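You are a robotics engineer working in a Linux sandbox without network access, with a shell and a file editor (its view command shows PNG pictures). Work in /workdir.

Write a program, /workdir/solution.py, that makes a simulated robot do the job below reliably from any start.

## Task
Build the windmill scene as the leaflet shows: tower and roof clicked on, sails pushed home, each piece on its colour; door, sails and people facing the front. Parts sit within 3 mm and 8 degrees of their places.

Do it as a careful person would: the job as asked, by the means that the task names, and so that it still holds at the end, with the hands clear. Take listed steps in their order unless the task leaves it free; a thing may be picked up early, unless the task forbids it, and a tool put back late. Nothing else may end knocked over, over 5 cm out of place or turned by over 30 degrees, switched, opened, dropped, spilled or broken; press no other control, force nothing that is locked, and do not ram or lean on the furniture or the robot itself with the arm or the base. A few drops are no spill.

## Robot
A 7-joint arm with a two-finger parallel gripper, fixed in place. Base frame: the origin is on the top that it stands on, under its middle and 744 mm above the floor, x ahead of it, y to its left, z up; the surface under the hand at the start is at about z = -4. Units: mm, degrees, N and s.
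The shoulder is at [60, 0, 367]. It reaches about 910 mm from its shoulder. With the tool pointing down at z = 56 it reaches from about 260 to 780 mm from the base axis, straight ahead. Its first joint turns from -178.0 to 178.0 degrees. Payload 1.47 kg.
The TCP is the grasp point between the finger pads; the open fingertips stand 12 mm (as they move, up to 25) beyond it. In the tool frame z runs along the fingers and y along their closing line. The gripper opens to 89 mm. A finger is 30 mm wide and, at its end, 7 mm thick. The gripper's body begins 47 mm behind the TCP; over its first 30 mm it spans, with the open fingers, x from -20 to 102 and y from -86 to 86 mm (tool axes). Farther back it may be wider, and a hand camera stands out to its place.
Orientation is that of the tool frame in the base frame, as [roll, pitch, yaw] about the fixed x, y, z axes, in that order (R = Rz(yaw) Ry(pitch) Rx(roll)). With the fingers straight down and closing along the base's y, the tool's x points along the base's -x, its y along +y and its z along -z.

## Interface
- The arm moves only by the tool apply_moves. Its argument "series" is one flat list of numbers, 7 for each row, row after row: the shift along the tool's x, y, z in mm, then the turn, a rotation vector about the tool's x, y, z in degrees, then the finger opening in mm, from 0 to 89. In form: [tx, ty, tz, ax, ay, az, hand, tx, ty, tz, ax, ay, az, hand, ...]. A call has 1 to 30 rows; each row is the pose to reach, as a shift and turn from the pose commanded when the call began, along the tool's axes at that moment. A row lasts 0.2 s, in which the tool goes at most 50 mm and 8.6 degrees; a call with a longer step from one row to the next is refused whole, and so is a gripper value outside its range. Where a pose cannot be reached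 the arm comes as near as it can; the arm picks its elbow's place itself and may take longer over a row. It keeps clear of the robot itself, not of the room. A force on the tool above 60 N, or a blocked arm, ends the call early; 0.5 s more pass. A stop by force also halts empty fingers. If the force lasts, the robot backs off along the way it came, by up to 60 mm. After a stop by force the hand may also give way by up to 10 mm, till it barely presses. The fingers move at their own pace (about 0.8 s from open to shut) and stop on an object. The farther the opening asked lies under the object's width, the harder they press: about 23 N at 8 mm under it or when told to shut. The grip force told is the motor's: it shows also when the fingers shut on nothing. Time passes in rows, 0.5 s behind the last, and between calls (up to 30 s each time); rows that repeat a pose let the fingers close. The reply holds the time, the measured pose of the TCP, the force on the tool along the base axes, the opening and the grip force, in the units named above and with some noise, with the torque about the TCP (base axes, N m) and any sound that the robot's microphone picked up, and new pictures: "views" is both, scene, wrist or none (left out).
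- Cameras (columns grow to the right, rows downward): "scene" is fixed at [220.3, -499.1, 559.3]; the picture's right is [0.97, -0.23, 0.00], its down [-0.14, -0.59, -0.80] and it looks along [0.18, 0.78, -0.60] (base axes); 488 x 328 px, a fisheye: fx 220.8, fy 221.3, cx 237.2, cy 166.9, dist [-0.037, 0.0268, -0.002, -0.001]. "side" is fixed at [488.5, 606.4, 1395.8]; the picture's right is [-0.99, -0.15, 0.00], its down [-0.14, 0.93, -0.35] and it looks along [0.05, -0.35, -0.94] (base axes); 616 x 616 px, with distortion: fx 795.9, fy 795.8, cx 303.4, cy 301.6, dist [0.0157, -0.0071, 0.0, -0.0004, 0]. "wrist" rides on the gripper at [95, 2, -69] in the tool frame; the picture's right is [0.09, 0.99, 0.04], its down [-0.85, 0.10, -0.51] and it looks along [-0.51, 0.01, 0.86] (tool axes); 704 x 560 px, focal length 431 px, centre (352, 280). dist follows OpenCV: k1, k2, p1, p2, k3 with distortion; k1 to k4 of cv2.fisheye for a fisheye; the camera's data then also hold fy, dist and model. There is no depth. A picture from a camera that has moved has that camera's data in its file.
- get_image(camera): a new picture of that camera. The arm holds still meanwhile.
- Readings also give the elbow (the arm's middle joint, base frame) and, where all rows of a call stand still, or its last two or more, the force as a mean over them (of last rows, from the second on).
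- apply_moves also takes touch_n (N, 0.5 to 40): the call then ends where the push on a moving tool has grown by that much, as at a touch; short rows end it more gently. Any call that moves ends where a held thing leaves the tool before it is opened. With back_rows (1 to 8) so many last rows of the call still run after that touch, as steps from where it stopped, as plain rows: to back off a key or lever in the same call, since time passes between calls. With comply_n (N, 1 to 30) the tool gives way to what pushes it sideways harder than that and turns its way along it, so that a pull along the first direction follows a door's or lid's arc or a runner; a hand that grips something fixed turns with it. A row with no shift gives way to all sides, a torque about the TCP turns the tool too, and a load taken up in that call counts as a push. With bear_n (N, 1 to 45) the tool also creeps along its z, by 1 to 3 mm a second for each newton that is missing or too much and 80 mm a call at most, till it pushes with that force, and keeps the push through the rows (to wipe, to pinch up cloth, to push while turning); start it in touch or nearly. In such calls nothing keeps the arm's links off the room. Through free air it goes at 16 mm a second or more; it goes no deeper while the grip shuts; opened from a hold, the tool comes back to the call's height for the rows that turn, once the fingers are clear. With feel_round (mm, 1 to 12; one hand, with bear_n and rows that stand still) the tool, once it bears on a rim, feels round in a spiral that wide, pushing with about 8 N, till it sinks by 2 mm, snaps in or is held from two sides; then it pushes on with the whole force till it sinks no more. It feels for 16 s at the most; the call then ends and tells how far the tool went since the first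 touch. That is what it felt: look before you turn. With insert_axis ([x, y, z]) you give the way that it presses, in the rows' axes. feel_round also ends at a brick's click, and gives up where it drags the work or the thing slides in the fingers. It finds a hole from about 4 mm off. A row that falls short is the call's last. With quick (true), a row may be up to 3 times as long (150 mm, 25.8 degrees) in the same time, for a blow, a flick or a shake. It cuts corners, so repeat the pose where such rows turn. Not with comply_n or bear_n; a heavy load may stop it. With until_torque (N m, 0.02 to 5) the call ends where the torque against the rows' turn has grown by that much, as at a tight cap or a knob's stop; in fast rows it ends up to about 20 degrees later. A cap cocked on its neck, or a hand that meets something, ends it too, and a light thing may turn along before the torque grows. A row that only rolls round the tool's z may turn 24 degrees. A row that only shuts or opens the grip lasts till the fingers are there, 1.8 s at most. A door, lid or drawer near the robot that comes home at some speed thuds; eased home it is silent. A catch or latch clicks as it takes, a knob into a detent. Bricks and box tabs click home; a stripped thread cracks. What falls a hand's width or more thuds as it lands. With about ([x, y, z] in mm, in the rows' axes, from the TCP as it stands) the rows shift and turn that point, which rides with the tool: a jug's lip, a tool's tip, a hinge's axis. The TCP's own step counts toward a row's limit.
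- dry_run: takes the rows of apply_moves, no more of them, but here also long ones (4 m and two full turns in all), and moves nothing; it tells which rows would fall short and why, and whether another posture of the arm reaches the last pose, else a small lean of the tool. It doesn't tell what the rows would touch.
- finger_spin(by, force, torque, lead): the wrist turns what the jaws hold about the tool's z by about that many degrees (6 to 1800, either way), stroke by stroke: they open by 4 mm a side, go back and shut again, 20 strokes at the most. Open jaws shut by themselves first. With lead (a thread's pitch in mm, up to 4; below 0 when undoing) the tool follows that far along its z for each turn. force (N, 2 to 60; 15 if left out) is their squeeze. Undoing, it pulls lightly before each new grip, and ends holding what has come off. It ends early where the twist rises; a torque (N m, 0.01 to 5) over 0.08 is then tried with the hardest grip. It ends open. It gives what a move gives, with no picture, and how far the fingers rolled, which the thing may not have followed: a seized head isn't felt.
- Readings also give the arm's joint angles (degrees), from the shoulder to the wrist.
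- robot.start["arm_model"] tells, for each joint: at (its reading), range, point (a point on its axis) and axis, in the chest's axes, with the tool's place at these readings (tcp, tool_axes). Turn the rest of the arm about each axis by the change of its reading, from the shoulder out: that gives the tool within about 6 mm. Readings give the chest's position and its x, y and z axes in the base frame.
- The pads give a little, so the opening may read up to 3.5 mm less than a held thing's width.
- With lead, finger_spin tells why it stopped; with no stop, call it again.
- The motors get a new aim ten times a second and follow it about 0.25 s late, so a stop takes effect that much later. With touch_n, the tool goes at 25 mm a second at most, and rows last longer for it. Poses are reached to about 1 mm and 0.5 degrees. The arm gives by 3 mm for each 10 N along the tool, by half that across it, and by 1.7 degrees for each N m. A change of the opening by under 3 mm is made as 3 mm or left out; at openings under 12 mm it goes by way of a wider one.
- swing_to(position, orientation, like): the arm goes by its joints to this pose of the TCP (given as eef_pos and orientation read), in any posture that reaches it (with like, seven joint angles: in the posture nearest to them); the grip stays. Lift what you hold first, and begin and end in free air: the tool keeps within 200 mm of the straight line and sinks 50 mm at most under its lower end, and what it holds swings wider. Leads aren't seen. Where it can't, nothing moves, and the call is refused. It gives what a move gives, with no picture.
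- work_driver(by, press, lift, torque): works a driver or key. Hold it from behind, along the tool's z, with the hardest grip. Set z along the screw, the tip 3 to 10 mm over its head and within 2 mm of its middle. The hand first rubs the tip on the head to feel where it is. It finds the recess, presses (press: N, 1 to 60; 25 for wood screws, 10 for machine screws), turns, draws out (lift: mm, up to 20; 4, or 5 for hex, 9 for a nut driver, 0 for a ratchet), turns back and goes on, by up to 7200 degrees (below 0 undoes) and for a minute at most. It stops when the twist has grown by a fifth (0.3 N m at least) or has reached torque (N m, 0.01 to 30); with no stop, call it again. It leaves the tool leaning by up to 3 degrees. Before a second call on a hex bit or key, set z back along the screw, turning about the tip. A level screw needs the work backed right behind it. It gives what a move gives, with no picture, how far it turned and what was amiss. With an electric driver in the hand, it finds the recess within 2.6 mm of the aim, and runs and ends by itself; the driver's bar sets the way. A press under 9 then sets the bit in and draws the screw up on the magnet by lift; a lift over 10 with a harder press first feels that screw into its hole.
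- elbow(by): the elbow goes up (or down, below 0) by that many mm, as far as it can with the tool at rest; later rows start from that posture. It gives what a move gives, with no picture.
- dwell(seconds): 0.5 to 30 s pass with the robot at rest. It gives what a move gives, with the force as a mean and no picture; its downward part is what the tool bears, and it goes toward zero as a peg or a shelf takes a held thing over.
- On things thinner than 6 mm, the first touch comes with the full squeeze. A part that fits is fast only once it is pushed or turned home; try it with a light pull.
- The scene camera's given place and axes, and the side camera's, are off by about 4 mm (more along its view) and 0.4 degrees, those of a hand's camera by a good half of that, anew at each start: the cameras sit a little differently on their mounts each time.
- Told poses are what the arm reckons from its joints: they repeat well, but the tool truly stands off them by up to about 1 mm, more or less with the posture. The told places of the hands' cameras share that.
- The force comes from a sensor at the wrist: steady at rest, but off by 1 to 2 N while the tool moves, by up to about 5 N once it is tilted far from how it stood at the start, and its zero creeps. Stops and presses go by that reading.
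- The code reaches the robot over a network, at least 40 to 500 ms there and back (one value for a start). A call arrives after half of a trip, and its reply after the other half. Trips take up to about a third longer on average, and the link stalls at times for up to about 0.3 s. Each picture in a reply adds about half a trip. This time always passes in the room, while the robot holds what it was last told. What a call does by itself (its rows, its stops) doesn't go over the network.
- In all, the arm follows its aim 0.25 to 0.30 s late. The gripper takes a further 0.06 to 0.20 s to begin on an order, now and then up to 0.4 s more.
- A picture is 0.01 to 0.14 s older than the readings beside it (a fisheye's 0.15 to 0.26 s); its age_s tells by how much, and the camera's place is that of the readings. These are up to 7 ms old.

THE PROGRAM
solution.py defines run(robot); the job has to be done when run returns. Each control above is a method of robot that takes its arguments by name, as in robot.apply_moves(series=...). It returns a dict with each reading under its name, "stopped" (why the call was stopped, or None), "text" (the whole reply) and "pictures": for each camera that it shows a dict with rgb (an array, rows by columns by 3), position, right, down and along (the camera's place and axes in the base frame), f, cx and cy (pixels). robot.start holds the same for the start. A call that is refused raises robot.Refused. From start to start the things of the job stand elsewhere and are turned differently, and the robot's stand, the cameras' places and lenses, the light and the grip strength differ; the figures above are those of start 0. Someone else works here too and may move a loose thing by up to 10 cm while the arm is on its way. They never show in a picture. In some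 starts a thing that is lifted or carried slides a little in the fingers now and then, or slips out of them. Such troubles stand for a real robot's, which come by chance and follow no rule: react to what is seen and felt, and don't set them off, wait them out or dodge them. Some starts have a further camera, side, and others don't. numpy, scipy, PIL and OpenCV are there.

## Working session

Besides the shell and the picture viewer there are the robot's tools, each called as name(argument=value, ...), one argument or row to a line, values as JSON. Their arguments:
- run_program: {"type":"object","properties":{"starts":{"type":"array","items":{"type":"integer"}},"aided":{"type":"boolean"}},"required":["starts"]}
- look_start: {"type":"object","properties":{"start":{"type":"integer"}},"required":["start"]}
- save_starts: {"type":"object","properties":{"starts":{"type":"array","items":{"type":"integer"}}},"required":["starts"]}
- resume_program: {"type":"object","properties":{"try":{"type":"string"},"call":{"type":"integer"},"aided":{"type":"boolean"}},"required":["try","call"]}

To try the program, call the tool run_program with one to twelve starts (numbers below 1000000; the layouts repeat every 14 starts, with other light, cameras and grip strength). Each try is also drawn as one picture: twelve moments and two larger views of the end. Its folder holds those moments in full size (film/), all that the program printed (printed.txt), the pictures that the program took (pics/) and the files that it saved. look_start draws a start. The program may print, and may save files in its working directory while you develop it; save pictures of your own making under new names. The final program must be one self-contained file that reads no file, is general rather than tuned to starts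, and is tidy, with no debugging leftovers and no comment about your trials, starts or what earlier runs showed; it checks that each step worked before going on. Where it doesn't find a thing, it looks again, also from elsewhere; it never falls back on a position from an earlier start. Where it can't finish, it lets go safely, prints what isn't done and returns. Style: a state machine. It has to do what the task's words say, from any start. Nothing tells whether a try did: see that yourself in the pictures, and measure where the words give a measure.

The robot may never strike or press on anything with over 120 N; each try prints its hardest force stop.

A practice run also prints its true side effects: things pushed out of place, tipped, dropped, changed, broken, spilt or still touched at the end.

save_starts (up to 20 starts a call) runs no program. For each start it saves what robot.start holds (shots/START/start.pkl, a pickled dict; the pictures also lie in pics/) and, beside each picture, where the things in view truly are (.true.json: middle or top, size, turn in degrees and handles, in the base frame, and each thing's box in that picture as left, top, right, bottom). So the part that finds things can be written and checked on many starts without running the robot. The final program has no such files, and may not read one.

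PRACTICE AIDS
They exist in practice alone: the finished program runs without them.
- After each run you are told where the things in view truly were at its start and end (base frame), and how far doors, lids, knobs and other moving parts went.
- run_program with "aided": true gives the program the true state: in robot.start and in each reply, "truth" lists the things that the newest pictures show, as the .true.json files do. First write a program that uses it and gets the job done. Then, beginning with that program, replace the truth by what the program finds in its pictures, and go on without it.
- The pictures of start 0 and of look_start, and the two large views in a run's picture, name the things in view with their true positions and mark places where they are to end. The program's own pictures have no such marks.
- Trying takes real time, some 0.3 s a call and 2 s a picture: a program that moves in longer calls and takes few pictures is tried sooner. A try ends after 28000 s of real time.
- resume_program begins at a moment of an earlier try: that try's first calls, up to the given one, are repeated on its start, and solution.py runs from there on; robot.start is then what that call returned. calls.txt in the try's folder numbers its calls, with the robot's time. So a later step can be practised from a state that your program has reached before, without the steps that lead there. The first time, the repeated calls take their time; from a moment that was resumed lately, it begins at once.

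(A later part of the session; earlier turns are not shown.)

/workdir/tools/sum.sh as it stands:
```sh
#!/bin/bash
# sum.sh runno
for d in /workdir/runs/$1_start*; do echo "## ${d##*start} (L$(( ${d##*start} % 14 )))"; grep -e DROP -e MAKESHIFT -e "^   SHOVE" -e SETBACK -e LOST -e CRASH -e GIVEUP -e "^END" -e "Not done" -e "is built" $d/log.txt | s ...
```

```bash
cd /workdir && cat src/15_kit.py && cat src/45_arm.py
```

```text
# ---------------------------------------------------------------- the kit

HILL_TOP, SPOT_FLOOR, SOCKET_FLOOR = 14, 9.9, 6
SOCKET = (-36.5, 20.5)
SPOTS = {
    "left cypress": ((-80.9, 29.3), "green spot"), "right cypress": ((80.9, 29.3), "green spot"),
    "drummer": ((45.7, 29.3), "red"), "shepherd": ((10.5, 29.3), "brown"),
    "sack": ((-80.9, -29.3), "yellow"), "well": ((65.6, -1.1), "slate"),
    "water carrier": ((80.9, -29.3), "blue"), "lavender seller": ((45.7, -29.3), "purple"),
    "miller": ((10.5, -29.3), "white"),
}
BASE = ((0, 0), (7.5, 0), (8, 0.6), (8, 4.5), (7.4, 5))


def hill_skins():
    long, wide, corner = 90.7, 38.6, 9.3
    rim = [[x, y, 90 * i + a] for i, (x, y) in enumerate([(long, wide), (-long, wide), (-long, -wide), (long, -wide)])
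           for a in range(0, 91, 15)] + [[long, wide, 360]]
    rim = resampled(np.multiply(rim, [1, 1, 0.1]), 2.5)[0]
    flank = np.array([(0, 0), (0, 3), (0, 6), (0, 9), (0, 13.8), (-0.2, HILL_TOP)])
    grid = (rim * [1, 1, 0])[:, None] + heading(10 * rim[:, 2])[:, None] * (corner + flank[:, :1]) + Z * flank[:, 1:]
    skins = [skin(grid, ["plaster"], True)]
    top, edges = sheet("plaster", (-95, -44, HILL_TOP), 190 * X, 88 * Y, step=0.8)
    hollows = [(SOCKET, "hollow", 13.6, SOCKET_FLOOR)] + [(at, paint, 8.4, SPOT_FLOOR) for at, paint in SPOTS.values()]
    for at, paint, radius, floor in hollows:
        top = pick(top, norm(top.middle[:, :2] - at) > radius + 0.7)
        skins.append(lathe("plaster", (radius + 1, HILL_TOP), (radius, HILL_TOP), (radius, floor),
                           paint, (0, floor), at=(*at, 0)))
    return skins + [(top, pick(edges, slice(0)))]


def tower_skins():
    return [lathe("stone", (0, 0), (12.5, 0), (12.9, 0.8), (12.9, 7), (17, 7), (15.5, 73), (10.7, 73),
                  "hollow", (10.5, 65), (0, 65)),
            lathe("door", (17.2, 7.6), (16.8, 29.1), arc=20.8),
            lathe("black", (16.3, 45.7), (16.1, 54.8), arc=12.7)]


def roof_skins():
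    return [lathe("timber", (0, 0), (9.6, 0), (10, 0.8), (10, 6), (15.7, 6.2), (15.8, 20.8),
                  "tile", (17.6, 21.1), (17.6, 21.5), (0.8, 40.6), (0, 41)),
            lathe("brass", (5, 0), (3.8, 0), "timber", (0, 0), at=(0, -15.9, 13.6), axis=-Y, step=0.8)]


def sails_skins():
    skins = [lathe("axle", (0, 0), (2.7, 0), (2.7, 22), "knob", (4.7, 22.1), (4.6, 26), (5.7, 26.3), (5.6, 39.5),
                   (2.6, 42), (0, 42))]
    for angle in range(45, 360, 90):
        out, side = heading(angle), heading(angle + 90)
        skins += [plank("spar", 5 * out - 1.1 * side + 27 * Z, 2.2 * side, 2.8 * Z, 42.7 * out),
                  plank("cloth", 15 * out + 1.2 * side + 27.9 * Z, 11.7 * side, 0.9 * Z, 32.9 * out)]
    return skins


def cypress_skins():
    return [lathe("green spot", *BASE, (2.4, 5), (2.4, 8),
                  "green", (4, 8), (7.2, 13.8), (7.8, 27.8), (6.8, 43.4), (3.5, 57.1), (0.6, 65.3), (0, 65.6))]


def sack_skins():
    return [lathe("yellow", *BASE, "sacking", (7.5, 8), (7.5, 17.4), (3, 22.6), (4.7, 26.8), (0, 27))]


def well_skins():
    return [lathe("slate", *BASE[:3], (7.8, 17.1), (7.3, 17.4), (5.8, 17.5), (5.7, 15.9), "water", (0, 15.5))]


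def figure_skins(coat, legs, hat, brim, *load):
    """A clay figure: a man, or without legs a woman, with a load in the hands."""
    skins = [lathe(coat, *BASE, (0, 5))]
    if legs:
        skins += [lathe(legs, (2.6, 5), (2.4, 15.4), at=(side * 3.1, 0, 0)) for side in (-1, 1)]
        skins += [lathe(coat, (0, 15.4), (6.7, 15.6), (6.2, 22), (6.1, 30.3), (3.2, 33.7))]
    else:
        skins += [lathe(coat, (6.9, 5), (6.8, 16), (5.5, 22), (5.7, 30.3), (3.2, 33.7)),
                  lathe("linen", (7.2, 8.4), (7.1, 16), (6.3, 20.5), arc=43)]
    skins += [lathe("skin", (2.7, 33.4), (3.5, 35), (3.8, 38),
                    hat, (brim, 37.9), (brim, 38.7), (3.5, 38.8), (2.9, 42), (0, 42))]
    for side in (-1, 1):
        elbow, hand = (side * 5.9, -2.8, 24), (side * 3.4, -6.2, 23.3)
        skins += [rod(coat, (side * 5.3, 0, 29.5), elbow, 1.8), rod(coat, elbow, hand, 1.6),
                  lathe("skin", (0, -1.8), (1.6, -0.8), (1.6, 0.8), (0, 1.8), at=hand)]
    return skins + [lathe(*load, at=(0, -7.3, 0))]


FIGURES = {
    "drummer": ("red", "linen", "black", 5.5, "drum", (0, 15), (3, 16.2), (3.1, 21.5), "linen", (3.6, 22), (0, 22)),
    "shepherd": ("brown", "slate", "felt", 5.9, "wool", (0, 18), (1.9, 19), (3.3, 22), (2.3, 24.5), (0, 25.4)),
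    "water carrier": ("blue", None, "white", 4.1,
                      "jug", (0, 17), (1.7, 17.4), (3.1, 20.8), (1.4, 24.5), (1.9, 26.2), (0, 26.5)),
    "lavender seller": ("purple", None, "straw", 6.4,
                        "bread", (0, 16.5), (2.3, 18), (2.9, 22), "lilac", (3.2, 23.5), (3, 25.5), (0, 26.5)),
    "miller": ("white", "grey", "white", 3.9, "bread", (0, 17), (1.7, 18), (3, 21), (1.8, 25.5), (0, 26.6)),
}


SPIN_STEP = ROUND = 15
SPINS = np.arange(0, 360, SPIN_STEP)


class Kind:
    """A sort of part.  It is described in kit units and keeps its measures in mm.

    paints, middle: its main paints, and the height at which they are looked for
    tilts: the ways it can rest
    period: the turn about its axis after which it looks the same
    sunk: how deep it goes into its seat
    width: how thick it is between the fingers
    holds: how far down the fingertips may reach, and how far they may then be turned from its sides; best first
    marks: the paint of its back, then the paints that only its front has
    press: for a part that has to be pressed home, the height at which the fingertips bear on it, and their opening
    slack: how far it may shift and turn in the fingers: across the pads, between them and along its axis
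    """

    def __init__(self, scale, skins, paints, middle, tilts=(0,), period=360, sunk=0, width=0, holds=(), marks=(),
                 press=(), slack=(FIXED, 1, 2, FIXED, 2, 2)):
        self.shape, self.seated = Shape(skins, scale), Shape(skins, scale, sunk) if sunk else None
        self.paints, self.marks = ([PAINT[name] for name in names] for names in (paints, marks))
        self.middle, self.sunk, self.width = scale * middle * Z, scale * sunk, scale * width
        self.holds = [(scale * height, leeway) for height, leeway in holds]
        self.press = [scale * length for length in press]
        self.period, self.spins, self.slack, self.hull = period, period == 90, slack, self.shape.hull
        self.height, self.radius = self.hull[:, 2].max(), norm(self.hull[:, :2]).max()
        self.tilts, self.rests = tilts, [self.resting(tilt) for tilt in tilts]

    def resting(self, tilt):
        """The poses in which it rests at this tilt."""
        step = 15 if self.spins or not tilt else 45
        yaw, roll = lattice((0, 345 if tilt else 0, 15), (0, max(self.period - step, 0), step)).T
        return self.grounded(turn(Z, yaw) @ turn(Y, tilt) @ turn(Z, roll))

    def grounded(self, poses):
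        """The poses shifted so that it touches the ground, with its middle over the origin."""
        height = carry(poses, self.hull)[..., 2].min(-1, keepdims=True)
        return shift(-carry(poses, self.middle) * [1, 1, 0] - height * Z) @ poses

    @cached_property
    def boxes(self):
        """Boxes round its slices."""
        slices = np.round(self.hull[:, 2] / 12)
        return [(*np.ravel([piece.min(0), piece.max(0)], "F"), 1)
                for piece in (self.hull[slices == level] for level in np.unique(slices))]


def hill_kind(scale):
    return Kind(scale, hill_skins(), ["plaster"], HILL_TOP)


def part_kinds(scale):
    small = {"sunk": HILL_TOP - SPOT_FLOOR, "width": 15.6}
    cypress = Kind(scale, cypress_skins(), ["green"], 30, [0, 90], ROUND, holds=[(22, 90), (28, 90), (36, 90)], **small)
    kinds = {
        "tower": Kind(scale, tower_skins(), ["stone"], 38, [0, 91], sunk=6.9, width=33, holds=[(38, 90), (48, 90)],
                      marks=["stone", "door"], press=(73, 22), slack=(FIXED, 1, 2, FIXED, 2, FIXED)),
        "roof": Kind(scale, roof_skins(), ["tile"], 25, [0, 46, 83, 131], sunk=6, width=35, holds=[(11, 90), (16, 90)],
                     marks=["timber", "brass"], press=(41, 0)),
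        "sails": Kind(scale, sails_skins(), ["knob"], 35, [0, 36, 160], 90, sunk=22, width=11.4,
                      holds=[(32, 90), (34, 90)], slack=(0.2, 0.5, 0.2, FIXED, 0.1, 2)),
        "left cypress": cypress, "right cypress": cypress,
        "sack": Kind(scale, sack_skins(), ["sacking"], 13, [0, 92], ROUND, holds=[(9, 90), (13, 90)], **small),
        "well": Kind(scale, well_skins(), ["slate", "water"], 9, [0, 90], ROUND, holds=[(9, 90), (12, 90)], **small),
    }
    for name, looks in FIGURES.items():
        coat, legs, _, _, load = looks[:5]
        kinds[name] = Kind(scale, figure_skins(*looks), [coat], 22, [0, 93], holds=[(20, 15), (27, 90)],
                           marks=[coat, load] if legs else [coat, load, "linen"], **small)
    return kinds

# ---------------------------------------------------------------- moving

BRISK, CAREFUL, CREEP = 120, 25, 6      # speeds in mm a second
ROW_TIME = 0.2
SIDE_GIVE = 0.2                         # mm that the arm gives for each newton across the tool
ROUTE_GAP, LOWEST_CRUISE = 22, 125
CRUISE_HEIGHTS = np.array([145, 250, 350])
DRAWN_IN = [(-20, 132), (-3, 106), (2, 118)]     # second and fourth joint of postures with the hand high and near
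LEVERS = [14, 14, 9, 11, 5, 5, 2]       # mm that a degree of each joint can move the hand

Load = namedtuple("Load", "pose boxes width")       # a held part, in the tool's frame


class Setback(Exception):
    """A step did not work out; the robot has to look again."""


def crowding(gaps, least):
    """What it costs to come so near to things: nothing when far off, and no end under the least gap."""
    return np.where(gaps < least, np.inf, 2.5 * least ** 1.5 * (1 / np.maximum(gaps, least) - 1 / FAR))


def leaning(tools):
    """What it costs to hold the hand other than straight down."""
    return ((180 - tilt_of(tools)) / 40) ** 2


class Arm:
    """Moves the robot, and keeps its latest readings."""

    def __init__(self, robot):
        self.robot, self.chain = robot, Chain(robot.start)
        self.opening, self.load, self.clicks = WIDE_OPEN, None, 0
        self.read(robot.start)
        self.aim = self.pose

    def read(self, reading):
        self.pose, self.joints = pose_in(reading), np.array(reading["joint angles"], float)
        self.width, self.stopped = reading["grip_width"], reading["stopped"]
        self.force = np.array(reading.get("mean force", reading["contact_force"]), float)
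        self.clicks += "snap" in str(reading.get("heard"))
        if self.load and (self.width < max(self.load.width - 8, 2) or "left the tool" in str(self.stopped)):
            self.aim = self.pose
            raise Setback("the part slipped from the fingers")

    def holds(self):
        """Whether the load is still between the fingers after a moment's rest."""
        self.load = self.load._replace(width=self.robot.dwell(seconds=1)["grip_width"])
        return self.load.width > 4

    def slide(self, goal, speed=BRISK, rest=0, touch=None):
        """Moves the tool straight to a pose.  Tells whether it got there without being stopped."""
        start, way = self.aim, inverse(self.aim) @ goal
        whole = np.r_[origin(way), turn_of(way)]
        count = int(np.ceil(max(min(norm(whole[:3]) / speed / ROW_TIME, 30 - rest), norm(whole[3:]) / 8, 1)))
        rows = [np.r_[whole * min(row / count, 1), self.opening] for row in range(1, count + rest + 1)]
        guard = {"touch_n": touch} if touch else {}
        self.read(self.robot.apply_moves(series=np.ravel(rows).tolist(), **guard))
        if self.stopped and "row's line" in self.stopped:
            got = origin(inverse(start) @ self.pose) @ whole[:3] / max(whole[:3] @ whole[:3], 1e-9)
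            self.aim = start @ shift(got * whole[:3]) @ turn(whole[3:], np.clip(got, 0, 1))
        else:
            self.aim = self.pose if self.stopped else goal
        return not self.stopped

    def move_by(self, offset, speed=BRISK, rest=0, touch=None):
        return self.slide(shift(offset) @ self.aim, speed, rest, touch)

    def reach(self, goal, speed=BRISK, touch=None):
        """Moves the tool straight to a pose through what should be free air."""
        if not self.slide(goal, speed, 2, touch):
            raise Setback(f"the way was not free: {self.stopped}")

    def feel_round(self, direction, force):
        """Rubs what is held round on a rim.  Tells whether it was felt to sink in, or to be in already."""
        self.read(self.robot.apply_moves(series=[0, 0, 0, 0, 0, 0, self.opening] * 2, bear_n=force, feel_round=3,
                                         insert_axis=rotate(inverse(self.aim), direction).tolist()))
        self.aim = self.pose
        return "it sank" in str(self.stopped)

    def give_way(self, axis, force):
        """The shift that brings the force on the tool, across an axis, toward the given one."""
        push = self.force - force
        return SIDE_GIVE * (push - axis * (push @ axis))

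    def pause(self):
        """Holds still for a steady reading of the force."""
        self.slide(self.aim, rest=2)

    def relax(self, axis, force):
        """Gives way a little across an axis, till the force on the tool is about the given one."""
        start = origin(self.aim)
        self.pause()
        for _ in range(10):
            step = self.give_way(axis, force)
            if norm(step) < 0.1 or norm(origin(self.aim) - start) > 1.6:
                break
            self.move_by(step, rest=2)

    def set_fingers(self, opening):
        if opening != self.opening:
            self.opening = opening
            self.slide(self.aim, rest=1)

    def narrow_fingers(self, opening):
        """Brings empty fingers to this opening at the most."""
        before = self.opening
        self.set_fingers(min(before, opening))
        if self.width > opening + 3.5:
            self.set_fingers(before)
            raise Setback("something is between the fingers")

    def swing(self, joints, goal=None, splits=5):
        """Turns the joints straight to a posture.  A way that is too long to foresee, or is refused, is halved."""
        pose = self.chain.poses(joints[None])[0] if goal is None else goal
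        if abs(joints - self.joints)[:6].max() < 60 and self.swing_to(pose, joints):
            return
        if splits:
            self.swing((self.joints + joints) / 2, None, splits - 1)
            self.swing(joints, goal, splits - 1)
        elif norm(origin(pose) - origin(self.aim)) < 60 and norm(turn_of(inverse(self.aim) @ pose)) < 30:
            self.reach(pose)
        else:
            raise Setback("the arm finds no way")

    def swing_to(self, pose, joints):
        """Tells whether the robot took the order."""
        angles = Rotation.from_matrix(pose[:3, :3]).as_euler("xyz", degrees=True)
        try:
            self.read(self.robot.swing_to(position=origin(pose).tolist(), orientation=angles.tolist(),
                                          like=joints.tolist()))
        except self.robot.Refused:
            return False
        self.aim = self.pose if self.stopped else pose
        if self.stopped:
            raise Setback(self.stopped)
        return True

    def appraise(self, poses, lift, obstacles, opening, spare=0):
        """The postures from which to come straight to some poses from a lift away, and what each would cost.

        Where room to spare is asked for, nothing may stand between the fingers either.
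        """
        way = shift(np.multiply.outer([0, 0.2, 0.5, 1] if lift.any() else [0], np.atleast_2d(lift))) @ poses
        joints, cost = np.zeros((len(poses), 7)), np.zeros(len(poses))
        for boxes, least in ((finger_boxes(opening) + finger_boxes(0) * (spare > 0), 2), (HAND, 4)):
            gaps = obstacles.gaps(way.reshape(-1, 4, 4), boxes).reshape(len(way), -1)
            cost += crowding(gaps.min(0), max(least, spare))
        free = np.isfinite(cost)
        if free.any():
            low, low_strain = self.chain.solve(poses[free])
            joints[free], high_strain = self.chain.solve(way[-1, free], low, 6)
            gaps = np.minimum(self.chain.gaps(low, obstacles), self.chain.gaps(joints[free], obstacles))
            cost[free] += np.maximum(low_strain, high_strain) + crowding(gaps, max(8, spare))
        return joints, cost

    def gaps(self, joints, obstacles):
        """How near the arm, the hand or its load come to anything in each posture."""
        poses = self.chain.poses(joints)
        return np.min([self.chain.gaps(joints, obstacles),
                       *(obstacles.gaps(poses @ frame, boxes) for frame, boxes in self.solids())], 0)

    def solids(self):
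        return [(np.eye(4), HAND + finger_boxes(self.width))] + ([self.load[:2]] if self.load else [])

    def heights(self, poses):
        """How low the hand or its load reach in each pose."""
        return np.min([lowest(poses @ frame, boxes) for frame, boxes in self.solids()], 0)

    def waypoints(self, ends, table):
        """Postures that a route may pass: above each of its ends, and with the arm drawn in."""
        postures = []
        for end, pose in zip(ends, self.chain.poses(ends)):
            rises = table + CRUISE_HEIGHTS - self.heights(pose[None])
            inward = -unit((origin(pose) - self.chain.shoulder) * [1, 1, 0])
            goals = shift([max(rise, 10) * (Z + share * inward) for rise in rises for share in (0, 0.7, -0.5)]) @ pose
            above, strain = self.chain.solve(goals, np.tile(end, (len(goals), 1)))
            postures += list(above[strain < 15])
        for (first, *_, last), (second, fourth) in product(np.linspace(*ends, 3), DRAWN_IN):
            postures.append([np.clip(first, -100, 75), second, 0, fourth, 0, 180 - fourth - second, last])
        return postures

    def route_to(self, joints, obstacles, cruise):
        """The postures on the shortest clear way to a posture, or None.  It passes low or close only at its ends."""
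        ends = np.array([self.joints, joints])
        end_poses, end_gaps = self.chain.poses(ends), self.gaps(ends, obstacles)

        def clear(postures):
            poses = self.chain.poses(postures)
            away = origin(poses)[:, None] - origin(end_poses)
            floor = np.min(self.heights(end_poses) - 25 + norm(away[..., :2]), 1)
            least = np.min(np.minimum(0.6 * end_gaps, end_gaps - 1) + 0.08 * norm(away), 1)
            fine = self.heights(poses) > np.minimum(floor, cruise)
            if fine.any():
                fine[fine] = self.gaps(postures[fine], obstacles) > np.minimum(least[fine], ROUTE_GAP)
            return fine

        nodes = np.array(self.waypoints(ends, obstacles.table))
        nodes = np.vstack([ends, nodes[clear(nodes)]])
        lengths = norm((nodes[:, None] - nodes) * LEVERS)
        costs, tested = lengths + 100, set()
        while True:
            onward, legs = dijkstra(costs, indices=1, return_predecessors=True)[1], []
            if onward[0] < 0:
                return None
            while not legs or legs[-1][1] != 1:
                start = legs[-1][1] if legs else 0
                legs.append((start, onward[start]))
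            for a, b in sorted(set(legs) - tested, key=lambda leg: -lengths[leg]):
                way = np.linspace(nodes[a], nodes[b], 3 + int(lengths[a, b] / 14))
                if not (clear(way[1::6]).all() and clear(way).all()):
                    costs[a, b] = costs[b, a] = np.inf
                    break
                tested.add((a, b))
            else:
                return [nodes[b] for _, b in legs]

    def travel(self, goal, joints, obstacles):
        """Takes the tool to a pose in the given posture.  Tells whether there was a clear way."""
        cruise, level = obstacles.table + LOWEST_CRUISE, self.heights(self.pose[None])[0] - 25
        route = self.route_to(joints, obstacles, cruise)
        if route is None and level < cruise:
            route = self.route_to(joints, obstacles, level)
        if route is None:
            return False
        for posture in route[:-1]:
            self.swing(posture)
        self.swing(joints, goal)
        return True
```

```bash
cd /workdir && cat exp/trace.py && cat tools/dsum.sh && ls; ls tries 2>/dev/null | tail -20
```

```text
# ---------------------------------------------------------------- development trace (not part of the final program)
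import sys, time, pickle, os, traceback
def run(robot):
    sys.stdout=open('log.txt','w',buffering=1); t0=time.time(); cv2.setNumThreads(1)
    np.set_printoptions(suppress=True,precision=1,linewidth=220)
    G=globals(); T={}; N=[0,0]; vf=open('views.pkl','wb')
    def note(r):
        for t in r.get('truth') or []:
            if 'centre' in t and any(w in t['name'] for w in ('figure','mill ','sail c','clay','hill')):
                if 'cypress' in t['name']:
                    T['cyp']=[u for u in r['truth'] if 'cypress' in u['name']]
                else: T[t['name']]=[t]
    def truth(part,pose):
        key={'sails':'sail c'}.get(part.name,part.name.replace('left ','').replace('right ',''))
        c=[t for l in T.values() for t in l if key in t['name']]
        if not c or pose is None: return ''
        h=part.kind.hull; mid=carry(pose,(h.max(0)+h.min(0))/2); t=min(c,key=lambda t:norm(mid-t['centre']))
        return ' ERR %s yaw %.1f tilt %.1f/%s'%(mid-t['centre'],wrap(yaw_of(pose)-t['yaw'],part.kind.period) if part.kind.period>15 else 0,tilt_of(pose),t['tilt'])
    class Proxy:
        Refused=robot.Refused; start=robot.start
        def __getattr__(s,name):
            def call(**k):
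                if B.arm.load is None: armed[0]=None
                elif name in ('apply_moves','swing_to') and cur[0] in ('pick','seat') and DROP:
                    if armed[0] is None: armed[0]=int(RNG.integers(3,9)) if RNG.random()<DROP*{'well':1.5,'sails':1.5}.get(B.part.name,1) and armed[1]<4 and B.part.tries<2 else 0
                    if armed[0]>0:
                        armed[0]-=1
                        if armed[0]==0 or (cur[0]=='seat' and name=='apply_moves'):
                            armed[0]=0; armed[1]+=1; w=min(B.arm.width+12,89); sg=RNG.choice([-1,1]); step=np.array([3*sg,0,0,RNG.normal(0,1.5),5*sg,0])
                            print('   DROP',B.part.name,origin(B.arm.pose))
                            robot.apply_moves(series=np.ravel([np.r_[step*(i+1),0] for i in range(2)]).tolist())
                            robot.apply_moves(series=np.ravel([np.r_[step,w]]*2).tolist()); robot.dwell(seconds=0.5); N[0]+=4
                            return robot.apply_moves(series=np.ravel([np.r_[-step*min(i+1,3),0] for i in range(6)]).tolist())
                try: r=getattr(robot,name)(**k); N[0]+=1
                except robot.Refused as e: print('    REFUSED',N[0],name,e,B.arm.joints,{a:np.round(b,1).tolist() for a,b in k.items() if a!='series'}); raise
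                if name=='get_image':
                    note(r); p=dict(r['pictures']['wrist']); p['jpg']=cv2.imencode('.png',p.pop('rgb'),[cv2.IMWRITE_PNG_COMPRESSION,1])[1]; S=B.scene
                    p.update(n=N[1],w=B.arm.width,truth=r.get('truth'),fix=S.camera.fix,gain=S.camera.gain,cast=S.camera.cast,mount=S.camera.mount,scale=S.scale,table=S.table,part=B.part and B.part.name,
                             load=B.arm.load and B.arm.load.pose,poses={q.name:(q.pose,q.seated) for q in S.known()})
                    pickle.dump(p,vf); vf.flush(); print('  pic',N[1],'call',N[0],np.array(p['position']),'az %.0f el %.0f'%(bearing(-np.array(p['along'])),angle_between(np.array(p['along']),Z)-90)); N[1]+=1
                elif r['stopped'] or r.get('heard') or 'touch_n' in k or (name=='apply_moves' and cur[0] in VERBOSE):
                    print('   ',N[0],name,np.array(k.get('series',[0]*7)[-7:]),'at',r['eef_pos'],'F',r.get('mean force',r['contact_force']),'w',r['grip_width'],(r['stopped'] or '').replace('the force on the tool changed by as much as was asked','touch')[:22 if 'as was asked' in str(r['stopped']) else 200],r.get('heard') or '',*(['FEEL',r['text'].split('chest axes')[1][55:].replace('\n',' '),r['text'].split('time_s')[0]] if 'feel_round' in k else []))
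                if name=='swing_to' and abs(np.subtract(r['joint angles'],k['like'])).max()>12: print('    posture',np.array(r['joint angles']),np.array(k['like']))
                return r
            return call
    armed=[None,0]; RNG=np.random.default_rng(int(robot.start['pictures']['wrist']['rgb'][::9,::9].sum()))
    VERBOSE=('seat','press','trim','shove'); cur=['']
    def wrapf(owner,name,after):
        f=getattr(owner,name) if owner else G[name]
        def g(*a,**k):
            r=f(*a,**k); after(r,*a); return r
        if owner: setattr(owner,name,g)
        else: G[name]=g
    def d(a,b):
        e=inverse(a)@b; return '%s %s'%(origin(e),turn_of(e))
    def a_sight(r,shape,views,pose,pivot,*rest):
        who=sys._getframe(2).f_code.co_name
        p=[q for q in (B.part,B.scene.hill,*B.scene.parts) if q and shape in (q.kind.shape,q.kind.seated)][0]
        if who not in ('fit_loose','<genexpr>'): print('  ',who,p.name,len(views),'q %.2f'%r.quality,d(pivot,r.pose@inverse(pose)@pivot),truth(p,r.pose))
        else: Q.append(round(float(r.quality),2))
    Q=[]
    def a_search(r,S,p,views):
        print('   search',p.name,len(views),r,sorted(Q)[::-1][:4],p.pose is not None and p.middle,truth(p,p.pose)); Q.clear()
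    wrapf(Scene,'measure_seated',lambda r,S,p,v:(print('   measure_seated',p.name,len(v),r,max(Q or [0]),truth(p,p.pose)),Q.clear()))
    wrapf(None,'sight',a_sight); wrapf(Scene,'search',a_search)
    wrapf(Scene,'measure_hill',lambda r,S,*a:print('   hill %.2f scale %.3f'%(r,S.scale),origin(S.hill.pose),'%.1f'%yaw_of(S.hill.pose),'fix',d(np.eye(4),S.camera.fix)))
    wrapf(Scene,'sits_well',lambda r,S,p,*a:a[1]<300 and print('   SITS',p.name,r,d(S.goal(p,p.pose)@shift(p.kind.middle),p.pose@shift(p.kind.middle))))
    def a_grip(r,arm,S,p,*a):
        if r.pose is None: print('   grip none'); return
        pit=np.arcsin(-r.pose[2,0]); tip=carry(r.pose,fingertip(p.kind.width)*Z); x=unit(r.pose[:3,0]*[1,1,0]); aside=-(tip@x)/np.cos(pit)
        if a[2] is makeshift_grips: print('   MAKESHIFT %.0f%s'%(180-tilt_of(r.pose),'e'*int(r.width!=p.kind.width)),'cost %.0f'%r.cost); return
        print('   grip cost %.1f pitch %.0f aside %.0f h %.0f spin %.0f'%(r.cost,np.degrees(pit),aside,(tip[2]-aside*np.sin(pit))/S.scale,bearing(x)),r.joints)
    wrapf(Arm,'reach',lambda r,arm,*a:cur[0]=='seat' and print('      off',origin(arm.pose)-origin(arm.aim),turn_of(arm.pose@inverse(arm.aim))))
    wrapf(None,'choose_grip',a_grip)
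    wrapf(None,'choose_shove',lambda r,*a:print('   SHOVE',r.pose is not None and ('%.1f'%r.cost,origin(r.pose),round(180-tilt_of(r.pose)),r.stroke)))
    wrapf(None,'basin_evidence',lambda r,*a:r and print('   basin %.2f'%r))
    wrapf(Builder,'bring_over',lambda r,*a:cur[0]=='park' and print('   PARKED tilt %.0f'%tilt_of(r),origin(r)))
    wrapf(Arm,'set_fingers',lambda r,arm,o:o==0 and print('   gripped',arm.width,'of %.1f'%B.part.kind.width))
    def a_travel(r,arm,goal,joints,obs):
        if r: return
        N.append(0); print('   no route',len(N)-2,arm.joints,joints)
        if len(N)<40: pickle.dump(dict(a=arm.joints,b=joints,load=arm.load and tuple(arm.load),w=arm.width,points=obs.points.reshape(-1,3),table=obs.table,start={k:v for k,v in robot.start.items() if k!='pictures'}),open('route%d.pkl'%(len(N)-2),'wb'))
    wrapf(Arm,'travel',a_travel)
    wrapf(Part,'lose',lambda r,p:print('   LOST',p.name,sys._getframe(2).f_code.co_name))
    for st in State:
        n=st.name.lower()
        if hasattr(Builder,n):
            def g(s,f=getattr(Builder,n),n=n):
                cur[0]=n
                if n=='choose' and (time.time()-t0>4000 or s.visits[State.RECOVER]>24 or os.path.exists('/workdir/tmp/stop')): print('GIVEUP'); return State.FINISH
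                if s.visits[State.RECOVER]>28 and n!='finish': return State.FINISH
                if n!='choose': print('==',n.upper(),s.part and s.part.name,'call',N[0],'t %.0f cpu %.0f'%(time.time()-t0,time.process_time()))
                try: return f(s)
                except Setback as e: print('SETBACK',end=' '); raise
            setattr(Builder,n,g)
    note(robot.start); B=Builder(Proxy())
    try: B.run()
    except Exception: print('CRASH',traceback.format_exc())
    print('END calls',N[:2],'t %.0f cpu %.0f'%(time.time()-t0,time.process_time()))
W=${W:-2600} bash /workdir/tools/sum.sh $1 | sed -E 's/(seat|pick|park): the part slipped from the fingers/slip/g; s/LOST [a-z ]* recover\|//g; s/SHOVE \(.([0-9.]+)[^|]*/SHOVE \1/g; s/MAKESHIFT/MS/g; s/ is no longer where it was/ gone/g; s/there is //g; s/\.[0-9]//g; s/ +/ /g'
__pycache__
build.sh
exp
pics
runs
shots
solution.py
src
start0
tmp
tools
```

```bash
cd /workdir && ls runs | tail -8; grep -nE "^==|MAKESHIFT|PARKED|DROP|gripped|SETBACK" runs/031_start56/log.txt | sed -n 14,70p
```

```text
030_start48
030_start51
031_start52
031_start53
031_start54
031_start55
031_start56
031_start57
94:== SEAT tower call 100 t 153 cpu 22
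109:== CHECK tower call 109 t 166 cpu 22
115:== PRESS tower call 114 t 174 cpu 23
130:== CHECK tower call 129 t 191 cpu 23
135:== INSPECT roof call 135 t 197 cpu 24
140:== PICK roof call 143 t 205 cpu 25
145:   gripped 63.5 of 64.8
146:== SEAT roof call 151 t 215 cpu 25
163:== CHECK roof call 161 t 229 cpu 25
170:== PRESS roof call 166 t 236 cpu 26
172:   gripped 0.0 of 64.8
173:   gripped 0.0 of 64.8
194:== CHECK roof call 185 t 257 cpu 26
200:== INSPECT sails call 190 t 263 cpu 27
204:== PICK sails call 195 t 270 cpu 28
209:   gripped 20.5 of 21.1
210:== SEAT sails call 205 t 285 cpu 30
211:   DROP sails [828.3 286.3 223.3]
212:SETBACK seat: the part slipped from the fingers
213:== RECOVER sails call 210 t 291 cpu 30
215:== SEARCH sails call 212 t 293 cpu 30
238:== SEARCH sails call 251 t 337 cpu 35
260:== SEARCH sails call 289 t 378 cpu 41
277:== INSPECT sails call 315 t 404 cpu 44
281:== PICK sails call 323 t 415 cpu 45
284:   MAKESHIFT 105 cost 17
288:SETBACK pick: the way was not free: stopped in row 9: the force on the tool changed by as much as was asked; the commanded pose now lies on the row's line, as far along as the tool got
289:== RECOVER sails call 328 t 430 cpu 52
290:== INSPECT sails call 329 t 431 cpu 52
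294:== PICK sails call 336 t 439 cpu 53
297:   MAKESHIFT 105 cost 16
301:SETBACK pick: the way was not free: stopped in row 9: the force on the tool changed by as much as was asked; the commanded pose now lies on the row's line, as far along as the tool got
302:== RECOVER sails call 341 t 453 cpu 60
303:== INSPECT sails call 342 t 454 cpu 60
307:== PICK sails call 349 t 462 cpu 61
310:   MAKESHIFT 105 cost 16
314:SETBACK pick: the way was not free: stopped in row 8: the force on the tool changed by as much as was asked; the commanded pose now lies on the row's line, as far along as the tool got
315:== RECOVER sails call 354 t 477 cpu 68
316:== INSPECT sails call 355 t 478 cpu 68
320:== PICK sails call 362 t 486 cpu 69
323:   MAKESHIFT 105 cost 13
327:SETBACK pick: the way was not free: stopped in row 9: the force on the tool changed by as much as was asked; the commanded pose now lies on the row's line, as far along as the tool got
328:== RECOVER sails call 367 t 500 cpu 76
329:== INSPECT sails call 368 t 501 cpu 76
333:== PICK sails call 376 t 509 cpu 77
336:   MAKESHIFT 120 cost 13
340:   gripped 16.3 of 21.1
341:== PARK sails call 384 t 528 cpu 83
345:   PARKED tilt 160 [ 306.  -264.7   76.9]
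348:== INSPECT sails call 394 t 543 cpu 84
352:== PICK sails call 402 t 550 cpu 85
355:   MAKESHIFT 120 cost 10
359:   gripped 16.3 of 21.1
360:== PARK sails call 411 t 566 cpu 90
364:   PARKED tilt 160 [ 380.5 -440.6   76.6]
367:== INSPECT sails call 418 t 578 cpu 90
371:== PICK sails call 425 t 585 cpu 91
```

```bash
cd /workdir && cat src/30_scene.py
```

```text
# ---------------------------------------------------------------- the scene

NOMINAL_SCALE = 1.72
FOUND, CONFIRMED = 0.43, 0.3    # the least quality of a sighting anywhere, and of one where a thing is expected
HANDY_REACH = 480
STEP = 5
LEAFLET_CELLS, LEAFLET_DEPTH = (360 // STEP, 480 // STEP), 215
PLAN = np.float32(lattice((-300, 1000, STEP), (-800, 1000, STEP), (0, 0, 1)).reshape(261, 361, 3))


class Camera:
    """The wrist camera, and what was learnt about the error of its mount and its colour cast."""

    def __init__(self, start):
        self.mount = inverse(pose_in(start)) @ camera_pose(start["pictures"]["wrist"])
        self.fix, self.gain, self.cast, self.likeness = np.eye(4), np.ones(3), np.zeros(3), likeness_table()

    def balance(self, views, place):
        """Takes the commonest tint round a place for the table's."""
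        colours = []
        for view in views:
            points = carry(inverse(view.pose), PLAN[norm(PLAN - place * [1, 1, 0]) < 400])
            colours.append(cv2.blur(view.rgb, (5, 5)).reshape(-1, 3)[view.index(points[view.shows(points)])])
        colours = np.vstack(colours)
        colours = colours[::1 + len(colours) // 800]
        tint = tone_of(colours)[:, 1:]
        alike = norm(tint[:, None] - tint) < 0.035
        votes = alike.sum(1) * np.exp(-0.5 * (norm(tint - TONES[TABLE, 1:]) / 0.2) ** 2)
        self.gain = COLOURS["table"] / colours[alike[votes.argmax()]].mean(0)

    def learn_cast(self, views, parts):
        """The table's own colour varies, so that the balance leaves all paints off alike.  Large parts tell how far."""
        casts = [np.vstack([view.cast_on(part.shape, part.kind.paints[0], part.pose) for view in views])
                 for part in parts]
        self.cast = sum(np.median(cast, 0) for cast in casts) / (len(casts) + 0.4)
        self.likeness = likeness_table(self.cast)


class Part:
    """One part of the kit: where it belongs on its host, and where it was last seen, unless it is in the hand."""

    def __init__(self, name, kind, host=None, seat=None):
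        self.name, self.kind, self.host, self.seat = name, kind, host, seat
        self.pose, self.lost, self.tries = None, True, 0
        self.front_seen = self.seated = self.clicked = self.done = False

    @property
    def shape(self):
        """What shows of it: not what is in its seat, nor the axle of sails that rest on it."""
        return self.kind.seated if self.seated or self.kind.spins else self.kind.shape

    @property
    def middle(self):
        return carry(self.pose, self.kind.middle)

    @property
    def points(self):
        return carry(self.pose, self.kind.hull)

    def lose(self):
        self.lost, self.done = True, False

    def set_loose(self, pose):
        self.pose = pose
        self.lost = self.front_seen = self.seated = self.clicked = self.done = False

    def alike(self, pose):
        """All poses in which it looks as in this one."""
        return pose @ turn(Z, np.arange(0, 360, self.kind.period))


def blurred(plan, width):
    return cv2.GaussianBlur(np.float32(plan), (0, 0), width / STEP)


def opened(plan, cells):
    return cv2.morphologyEx(np.uint8(plan), cv2.MORPH_OPEN, np.ones(cells, np.uint8)) > 0


def best_span(gains, shortest=1, longest=np.inf):
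    """The slice of the gains that has the greatest sum."""
    sums = np.r_[0, np.cumsum(gains)]
    first, last = np.indices((len(sums), len(sums)))
    totals = np.where((last - first >= shortest) & (last - first <= longest), sums[last] - sums[first], -np.inf)
    return slice(*np.unravel_index(totals.argmax(), totals.shape))


def tally(views, points, paint):
    """In how many views each point is seen, and in how many it looks like the paint."""
    counts = np.zeros((2, *points.shape[:-1]))
    for view in views:
        counts += view.sample(carry(np.float32(inverse(view.pose)), np.float32(points)), paint)
    return counts


def plan_of(views, points, paint):
    """How like the paint each point looks, on average over the views."""
    seen, like = tally(views, points, paint)
    return like / (seen + 0.3)


def cell_at(points):
    cells = np.clip((points[..., :2] - PLAN[0, 0, :2]) / STEP + 0.5, 0, np.subtract(PLAN.shape[:2], 1))
    return tuple(np.moveaxis(cells.astype(np.int16), -1, 0))


def quality_of(sighting):
    return sighting.quality


def showing(views, point):
    return [view for view in views if view.shows(carry(inverse(view.pose), point + 12 * SIGHTS)).any()]


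class Scene:
    """What the pictures have told about the table, the hill and the parts."""

    def __init__(self, camera):
        self.camera, self.scale, self.table = camera, NOMINAL_SCALE, 0.0
        self.hill, self.parts = Part("hill", hill_kind(NOMINAL_SCALE)), []
        self.zone = self.open = None
        self.walls = self.clutter = np.zeros((0, 3))

    def known(self, but=None):
        return [part for part in (self.hill, *self.parts) if part.pose is not None and part is not but]

    def neighbours(self, part):
        return [other for other in self.known(part) if other.host and not other.lost]

    def guests(self, part):
        return [other for other in self.parts if other.seated and other.host is part]

    def lost(self):
        return {part for part in (self.hill, *self.parts) if part.lost}

    def over_hill(self, points, margin=0):
        if self.hill.pose is None:
            return np.zeros(np.shape(points)[:-1], bool)
        return (abs(carry(inverse(self.hill.pose), points)) < self.hill.kind.hull.max(0) + margin)[..., :2].all(-1)

    def ground(self, points):
        """The height of what a loose thing rests on at these places."""
        return self.table + HILL_TOP * self.scale * self.over_hill(points)

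    def points(self, but=None):
        return np.vstack([STAND, self.walls, self.clutter, *(part.points for part in self.known(but))])

    def obstacles(self, but=None):
        """What is in the way.  Till the table is mapped, all that could stand on it is."""
        return Obstacles(self.points(but), 150 if self.zone is None else self.table)

    def can_take(self, part):
        """Whether the part's seat is ready for it."""
        return part.host is self.hill or part.host.done

    def goal(self, part, like=None):
        """Where a part belongs; of the turns that look alike, the one nearest to a given pose."""
        goal = part.host.pose @ part.seat
        if tilt_of(goal) < 45:
            goal = shift(origin(goal)) @ turn(Z, yaw_of(self.hill.pose))
        if like is None:
            return goal
        spin = yaw_of(inverse(goal) @ like)
        return goal @ turn(Z, spin if part.kind.period == ROUND else spin - wrap(spin, part.kind.period))

    def parking_place(self, near):
        """A place on the table with room all round, in easy reach."""
        free = np.uint8(self.open)
        free[cell_at(self.points())] = 0
        room = STEP * cv2.distanceTransform(free, cv2.DIST_L2, 5)
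        stretch = abs(norm(PLAN) - HANDY_REACH)
        merit = np.minimum(room, 130) - stretch ** 2 / 500 - norm(PLAN - near) / 15
        return PLAN[np.unravel_index(np.where(room > 45, merit, -np.inf).argmax(), room.shape)] + self.table * Z

    def move(self, part, pose):
        """Gives a part a new pose, and takes along what is seated in it."""
        for guest in self.guests(part):
            self.move(guest, pose @ inverse(part.pose) @ guest.pose)
        part.pose, part.lost = pose, False

    def watch(self, view):
        """Nothing is in the way, and no loose part is still there, where a new picture shows the bare table."""
        self.carve([view])
        for part in self.known()[1:]:
            seen, bare = tally([view], part.points, TABLE).mean(1)
            if not (part.seated or part.lost) and seen > 0.5 and bare > 0.7 * seen:
                part.lose()

    def unhidden(self, views, part, place):
        """The views of a place, with the other parts that stand before it covered."""
        others = self.neighbours(part)
        if part is self.hill:
            return [view.behind((other.shape, other.pose) for other in others) for view in views]
        return showing([view.behind((other.shape, other.pose) for other in others
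                                    if norm(other.middle - origin(view.pose)) < norm(place - origin(view.pose)))
                        for view in showing(views, place)], place)

    def blobs(self, part, views, height, size):
        """The places on the ground above which a patch of the part's main paints shows, likeliest first."""
        ground = PLAN + self.ground(PLAN)[..., None] * Z
        share = np.zeros(PLAN.shape[:2])
        share[self.zone] = sum(plan_of(views, ground[self.zone] + height * Z, paint) for paint in part.kind.paints)
        share[~self.open] *= 0.3
        if part.pose is None:
            share[self.over_hill(PLAN, 12)] *= 0.3
        else:
            share /= 1 + (norm(PLAN - part.middle) / 220) ** 2
        for other in self.neighbours(part):
            share[cell_at(other.points[other.points[:, 2] < 70])] = 0
        contrast = blurred(share, size) - blurred(share, 3 * size)
        peaks = (contrast == cv2.dilate(contrast, np.ones((7, 7)))) & (contrast > max(0.015, 0.15 * contrast.max()))
        return ground[peaks][np.argsort(-contrast[peaks])[:5]]

    def guesses(self, part, views):
        """The poses that look most like a part, anywhere in view."""
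        kind, guesses = part.kind, []
        size = 5 if kind.spins else kind.radius / 2
        for tilt, rests in zip(kind.tilts, kind.rests):
            jitter = [size / 2, size / 2, *([4, 5, 5] if tilt and part.tries > 1 else [2, 2, 2]), 8]
            for place in self.blobs(part, views, carry(rests, kind.middle)[:, 2].min(), size):
                clear = self.unhidden(views, part, place)
                pose, score = climb(part.shape, clear, shift(place) @ rests, kind.middle, jitter)
                if score > 0.25 and not self.taken(part, pose):
                    guesses.append((score, pose))
        return [pose for _, pose in sorted(guesses, key=lambda guess: -guess[0])[:4 + min(part.tries, 4)]]

    def taken(self, part, pose):
        """Whether another part is known to be just there."""
        return any(norm(other.middle - carry(pose, part.kind.middle)) < 22 for other in self.neighbours(part))

    def search(self, part, views):
        """Looks for a part where it was and anywhere in view.  Tells whether it was found."""
        def within(mm, sighting):
            return not part.lost and norm(carry(sighting.pose, part.kind.middle) - part.middle) < mm

        guesses = self.guesses(part, views) + ([] if part.pose is None else [part.pose])
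        fits = [self.fit_loose(part, views, guess) for guess in guesses]
        best = max((fit for fit in fits if not self.taken(part, fit.pose)), default=Sighting(None, 0),
                   key=lambda fit: fit.quality * (1.3 if within(60, fit) else 1))
        if best.quality and 60 < tilt_of(best.pose) < 120:
            end_for_end = twisted(best.pose, np.r_[0, 0, 0, 180 * Z], shift(carry(best.pose, part.kind.height / 2 * Z)))
            best = max(best, self.fit_loose(part, views, end_for_end), key=quality_of)
        found = best.quality > FOUND or (best.quality > CONFIRMED and within(12, best))
        if found:
            clicked = part.clicked
            part.set_loose(best.pose)
            if self.can_take(part) and self.sits_well(part, 10, 360):
                part.seated, part.clicked = True, clicked
        return found

    def fit_loose(self, part, views, pose):
        """Sharpens the pose of a loose part.  One that nearly stands is taken to stand; sails rest anyhow."""
        kind, spread = part.kind, [5, 5, 3, 4, 4, 6]
        middle = carry(pose, kind.middle)
        if tilt_of(pose) < 15 and not kind.spins:
            pose = shift([*middle[:2], self.ground(middle)]) @ turn(Z, yaw_of(pose))
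            spread = [5, 5, 0.5 if len(views) > 1 else FIXED, FIXED, FIXED, 4]
        views = self.unhidden(views, part, middle)
        return max((sight(part.shape, views, pose, shift(middle), spread, reaches)
                    for reaches in ((5, 3, 2), (18, 12, 8, 5, 3, 2))), key=quality_of)

    def find_top(self, part, views):
        """Turns the pose of the well, whose ends have the same outline, to where its water shows."""
        views, over = self.unhidden(views, part, part.middle), part.pose @ shift(part.kind.height * Z) @ turn(X, 180)
        part.pose = max(part.pose, over, key=lambda pose: sum(basin_evidence(part.kind, view, pose) for view in views))

    def find_front(self, part, views):
        """Turns a part's pose to where the marks of its front show.  Tells whether they do."""
        turns = np.arange(-180, 180, 4)
        views, poses = self.unhidden(views, part, part.middle), part.pose @ turn(Z, turns)
        evidence = sum((front_evidence(part.kind, view, poses) for view in views), np.zeros(len(poses)))
        best = evidence.argmax()
        if evidence[best] < 0.05 / (1 + part.tries):
            return False
        if not part.seated or abs(turns[best]) > (6 if part.kind.press else 20):
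            part.pose = sight(part.shape, views, poses[best], poses[best], [1, 1, FIXED, FIXED, FIXED, 5]).pose
        return True

    def refit(self, part, views):
        """Measures anew where the hill stands, and the mill up to this part.  Tells whether they are still there."""
        if part.host and not self.refit(part.host, views):
            return False
        views, pose = self.unhidden(views, part, part.middle), upright(part.pose)
        reaches = (5, 3, 2) if part.host else (10, 5, 3, 2)
        pose, quality = sight(part.shape, views, pose, pose, [2, 2, 0.5, FIXED, FIXED, 1], reaches)
        if quality > CONFIRMED:
            self.move(part, pose)
        return quality > CONFIRMED or part.clicked

    def measure_seated(self, part, views):
        """Finds how a part sits in its seat, and tells whether it is there.  What it bears hides how it is turned."""
        views, mouth = self.unhidden(views, part, part.middle), part.pose @ shift(part.kind.sunk * Z)
        spread = [1, 1, 1, FIXED, FIXED, FIXED] if self.guests(part) else [1, 1, 1, 1, 1, 4]
        pose, quality = max((sight(part.shape, views, pose, mouth, spread, (8, 5, 3, 2))
                             for pose in spun(part.kind, part.pose)), key=quality_of)
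        if quality > CONFIRMED:
            self.move(part, pose)
        return quality > CONFIRMED

    def sits_well(self, part, mm, degrees):
        """Whether a part is so near its place.  It can't be in too deep, and may stand proud till it is pressed."""
        error = inverse(self.goal(part, part.pose)) @ part.pose
        offset = carry(error, part.kind.middle) - part.kind.middle
        offset[2] = max(offset[2] - (1.5 if part.kind.press and not part.clicked else 0), offset[2] / 4)
        return norm(offset) < mm and abs(turn_of(error)).max() < degrees

    def find_hill(self, views):
        """Tries the pattern of the hill's coloured spots at every place and turn; gives the best pose."""
        top = PLAN + (self.table + (HILL_TOP + SPOT_FLOOR) / 2 * self.scale) * Z
        plaster = blurred(plan_of(views, top, PAINT["plaster"]), 20)
        places, turns = PLAN[blurred(plaster, 30) >= 0.5 * plaster.max()], turn(Z, np.arange(0, 360, 4))
        scores = 0
        for at, paint in SPOTS.values():
            spots = np.sqrt(blurred(plan_of(views, top, PAINT[paint]), 7) * plaster)
            scores += spots[cell_at(places + np.float32(rotate(turns, self.scale * np.r_[at, 0]))[:, None])]
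        best_turn, best_place = np.unravel_index(scores.argmax(), scores.shape)
        return shift(places[best_place] + self.table * Z) @ turns[best_turn]

    def search_hill(self, views):
        """Looks for the hill where it was and anywhere in view, and follows it if it has clearly moved."""
        hill, clear = self.hill, self.unhidden(views, self.hill, self.hill.middle)
        pose, quality = max((sight(hill.shape, clear, guess, guess, [9, 9, FIXED, FIXED, FIXED, 5], (16, 8, 4, 2))
                             for guess in (hill.pose, self.find_hill(views))), key=quality_of)
        if quality > FOUND and norm(carry(pose, hill.kind.hull) - hill.points).max() > 4:
            self.move(hill, pose)
        hill.lost = False

    def measure_hill(self, views, reaches):
        """Finds the hill's pose and size together with the error of the camera's mount."""
        views = self.unhidden(views, self.hill, self.hill.middle)
        told = np.array([view.told for view in views])
        pose = upright(self.hill.pose)

        def unpacked(numbers):
            hill = shift(numbers[:3]) @ pose @ turn(Z, numbers[3])
            return hill, 1 + numbers[4] / 100, shift(numbers[5:8]) @ turn(numbers[8:])

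        def frames_for(numbers):
            hill, stretch, fix = unpacked(numbers)
            return inverse(told @ fix) @ hill @ np.diag([stretch, stretch, stretch, 1])

        fit = fit_outline(self.hill.shape, views, frames_for, [9, 9, 6, 5, 6, 1.5, 1.5, 3, 0.2, 0.2, 0.2], reaches)
        self.hill.pose, stretch, self.camera.fix = unpacked(fit.numbers)
        self.scale, self.table = self.scale * stretch, self.hill.pose[2, 3]
        self.hill.kind = hill_kind(self.scale)
        return fit.support

    def bareness(self, views, grid):
        """Above zero where a grid lies on the table, below where it lies on something else, zero where unseen."""
        ground = grid + self.table * Z
        seen, bare = tally(views, ground, TABLE)
        return np.where(self.over_hill(ground, 15), 0.3, np.minimum((bare - 0.3 * seen) / (seen + 0.01), 0.3))

    def table_frame(self, views):
        """A frame whose x points across the table to its back, and whose y runs along it."""
        bare = blurred(self.bareness(views, PLAN), 7)
        fall = np.stack(np.gradient(bare), -1)
        brink = (norm(fall) > 0.03) & (norm(PLAN) < 900)
        votes = [np.histogram(PLAN[brink] @ way, 800, (0, 800), weights=fall[brink] @ way[:2])[0]
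                 for way in heading(np.arange(360))]
        lines = cv2.GaussianBlur(np.array(votes), (25, 1), 4) ** 2
        angles = lines.reshape(4, 90, -1).sum((0, 2)).argmax() + np.array([[0, 180], [90, 270]])
        extents = np.percentile(heading(angles) @ PLAN[bare > 0.25].T, 97, axis=2)
        across = extents.sum(1).argmin()
        return turn(Z, angles[across, extents[across].argmax()])

    def map_table(self, views):
        """Finds the table top and the leaflet that leans at its back.  The fence is right behind the leaflet."""
        frame, depths, lanes = self.table_frame(views), PLAN[:, 0, 0], PLAN[0, :, 1]
        bare = self.bareness(views, carry(frame, PLAN))
        low, high = lanes[best_span(bare[abs(depths - 250) < 120].sum(0))][[0, -1]]
        bare *= (lanes >= low) & (lanes <= high)
        bands, rows = cv2.blur(bare, (1, 9)), np.flatnonzero(abs(depths - 450) < 130)
        steps = bands[rows - 5] - 2 * bands[rows + 4] - 0.3
        spans = [best_span(step, *LEAFLET_CELLS) for step in steps]
        best = np.argmax([step[span].sum() for step, span in zip(steps, spans)])
        front, foot = depths[best_span(bare.sum(1)).start], depths[rows[best]]
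        first, last = lanes[spans[best]][[0, -1]]
        back = foot + LEAFLET_DEPTH
        face = lattice((foot - 8, foot - 8, 1), (first - 10, last + 10, 10), (0, 290, 10))
        beside = lattice((front, back, 30), (-700, 1000, 30), (100, 100, 1))
        beside = beside[(beside[:, 1] < low - 60) | (beside[:, 1] > high + 60)]
        beside[beside[:, 0] > foot, 2] = 290
        fence = lattice((back, back, 1), (-700, 900, 25), (0, 800, 25))
        self.walls = carry(frame, np.vstack([face + face[:, 2:] / np.sqrt(3) * X, beside, fence])) + self.table * Z
        depth, lane, _ = np.moveaxis(carry(inverse(frame), PLAN), -1, 0)
        self.zone = (depth > front) & (depth < back - 25) & (lane > low) & (lane < high) & (abs(norm(PLAN) - 575) < 450)
        self.open = self.zone & ((depth < foot) | (lane < first) | (lane > last))

    def map_clutter(self, views):
        """Takes whatever else hides the table for something in the way."""
        seen, bare = tally([self.without_kit(view) for view in views], PLAN + self.table * Z, TABLE)
        feet = PLAN[opened(self.open & (seen > 0) & (bare < 0.1), (3, 3))][::2]
        self.clutter = (feet[:, None] + (self.table + np.arange(5, 51, 9))[:, None] * Z).reshape(-1, 3)
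        self.carve(views)

    def without_kit(self, view):
        return view.behind((part.shape, part.pose) for part in self.known())

    def carve(self, views):
        """Nothing is in the way where the table shows through."""
        self.clutter = self.clutter[tally(views, self.clutter, TABLE)[1] < 0.3]

    def lay_out_parts(self):
        """Lists the parts in the leaflet's order, each with its seat, at the size that the hill has."""
        kinds, scale, earlier = part_kinds(self.scale), self.scale, self.parts
        tower = Part("tower", kinds["tower"], self.hill, shift(scale * np.r_[SOCKET, 7]))
        roof = Part("roof", kinds["roof"], tower, shift(scale * 67 * Z))
        sails = Part("sails", kinds["sails"], roof, shift(scale * np.array([0, 6.2, 13.6])) @ turn(X, 90))
        self.parts = [tower, roof, sails] + [Part(name, kinds[name], self.hill, shift(scale * np.r_[at, SPOT_FLOOR]))
                                             for name, (at, _) in SPOTS.items()]
        for part, same in zip(self.parts, earlier):
            part.pose, part.lost = same.pose, same.lost
```

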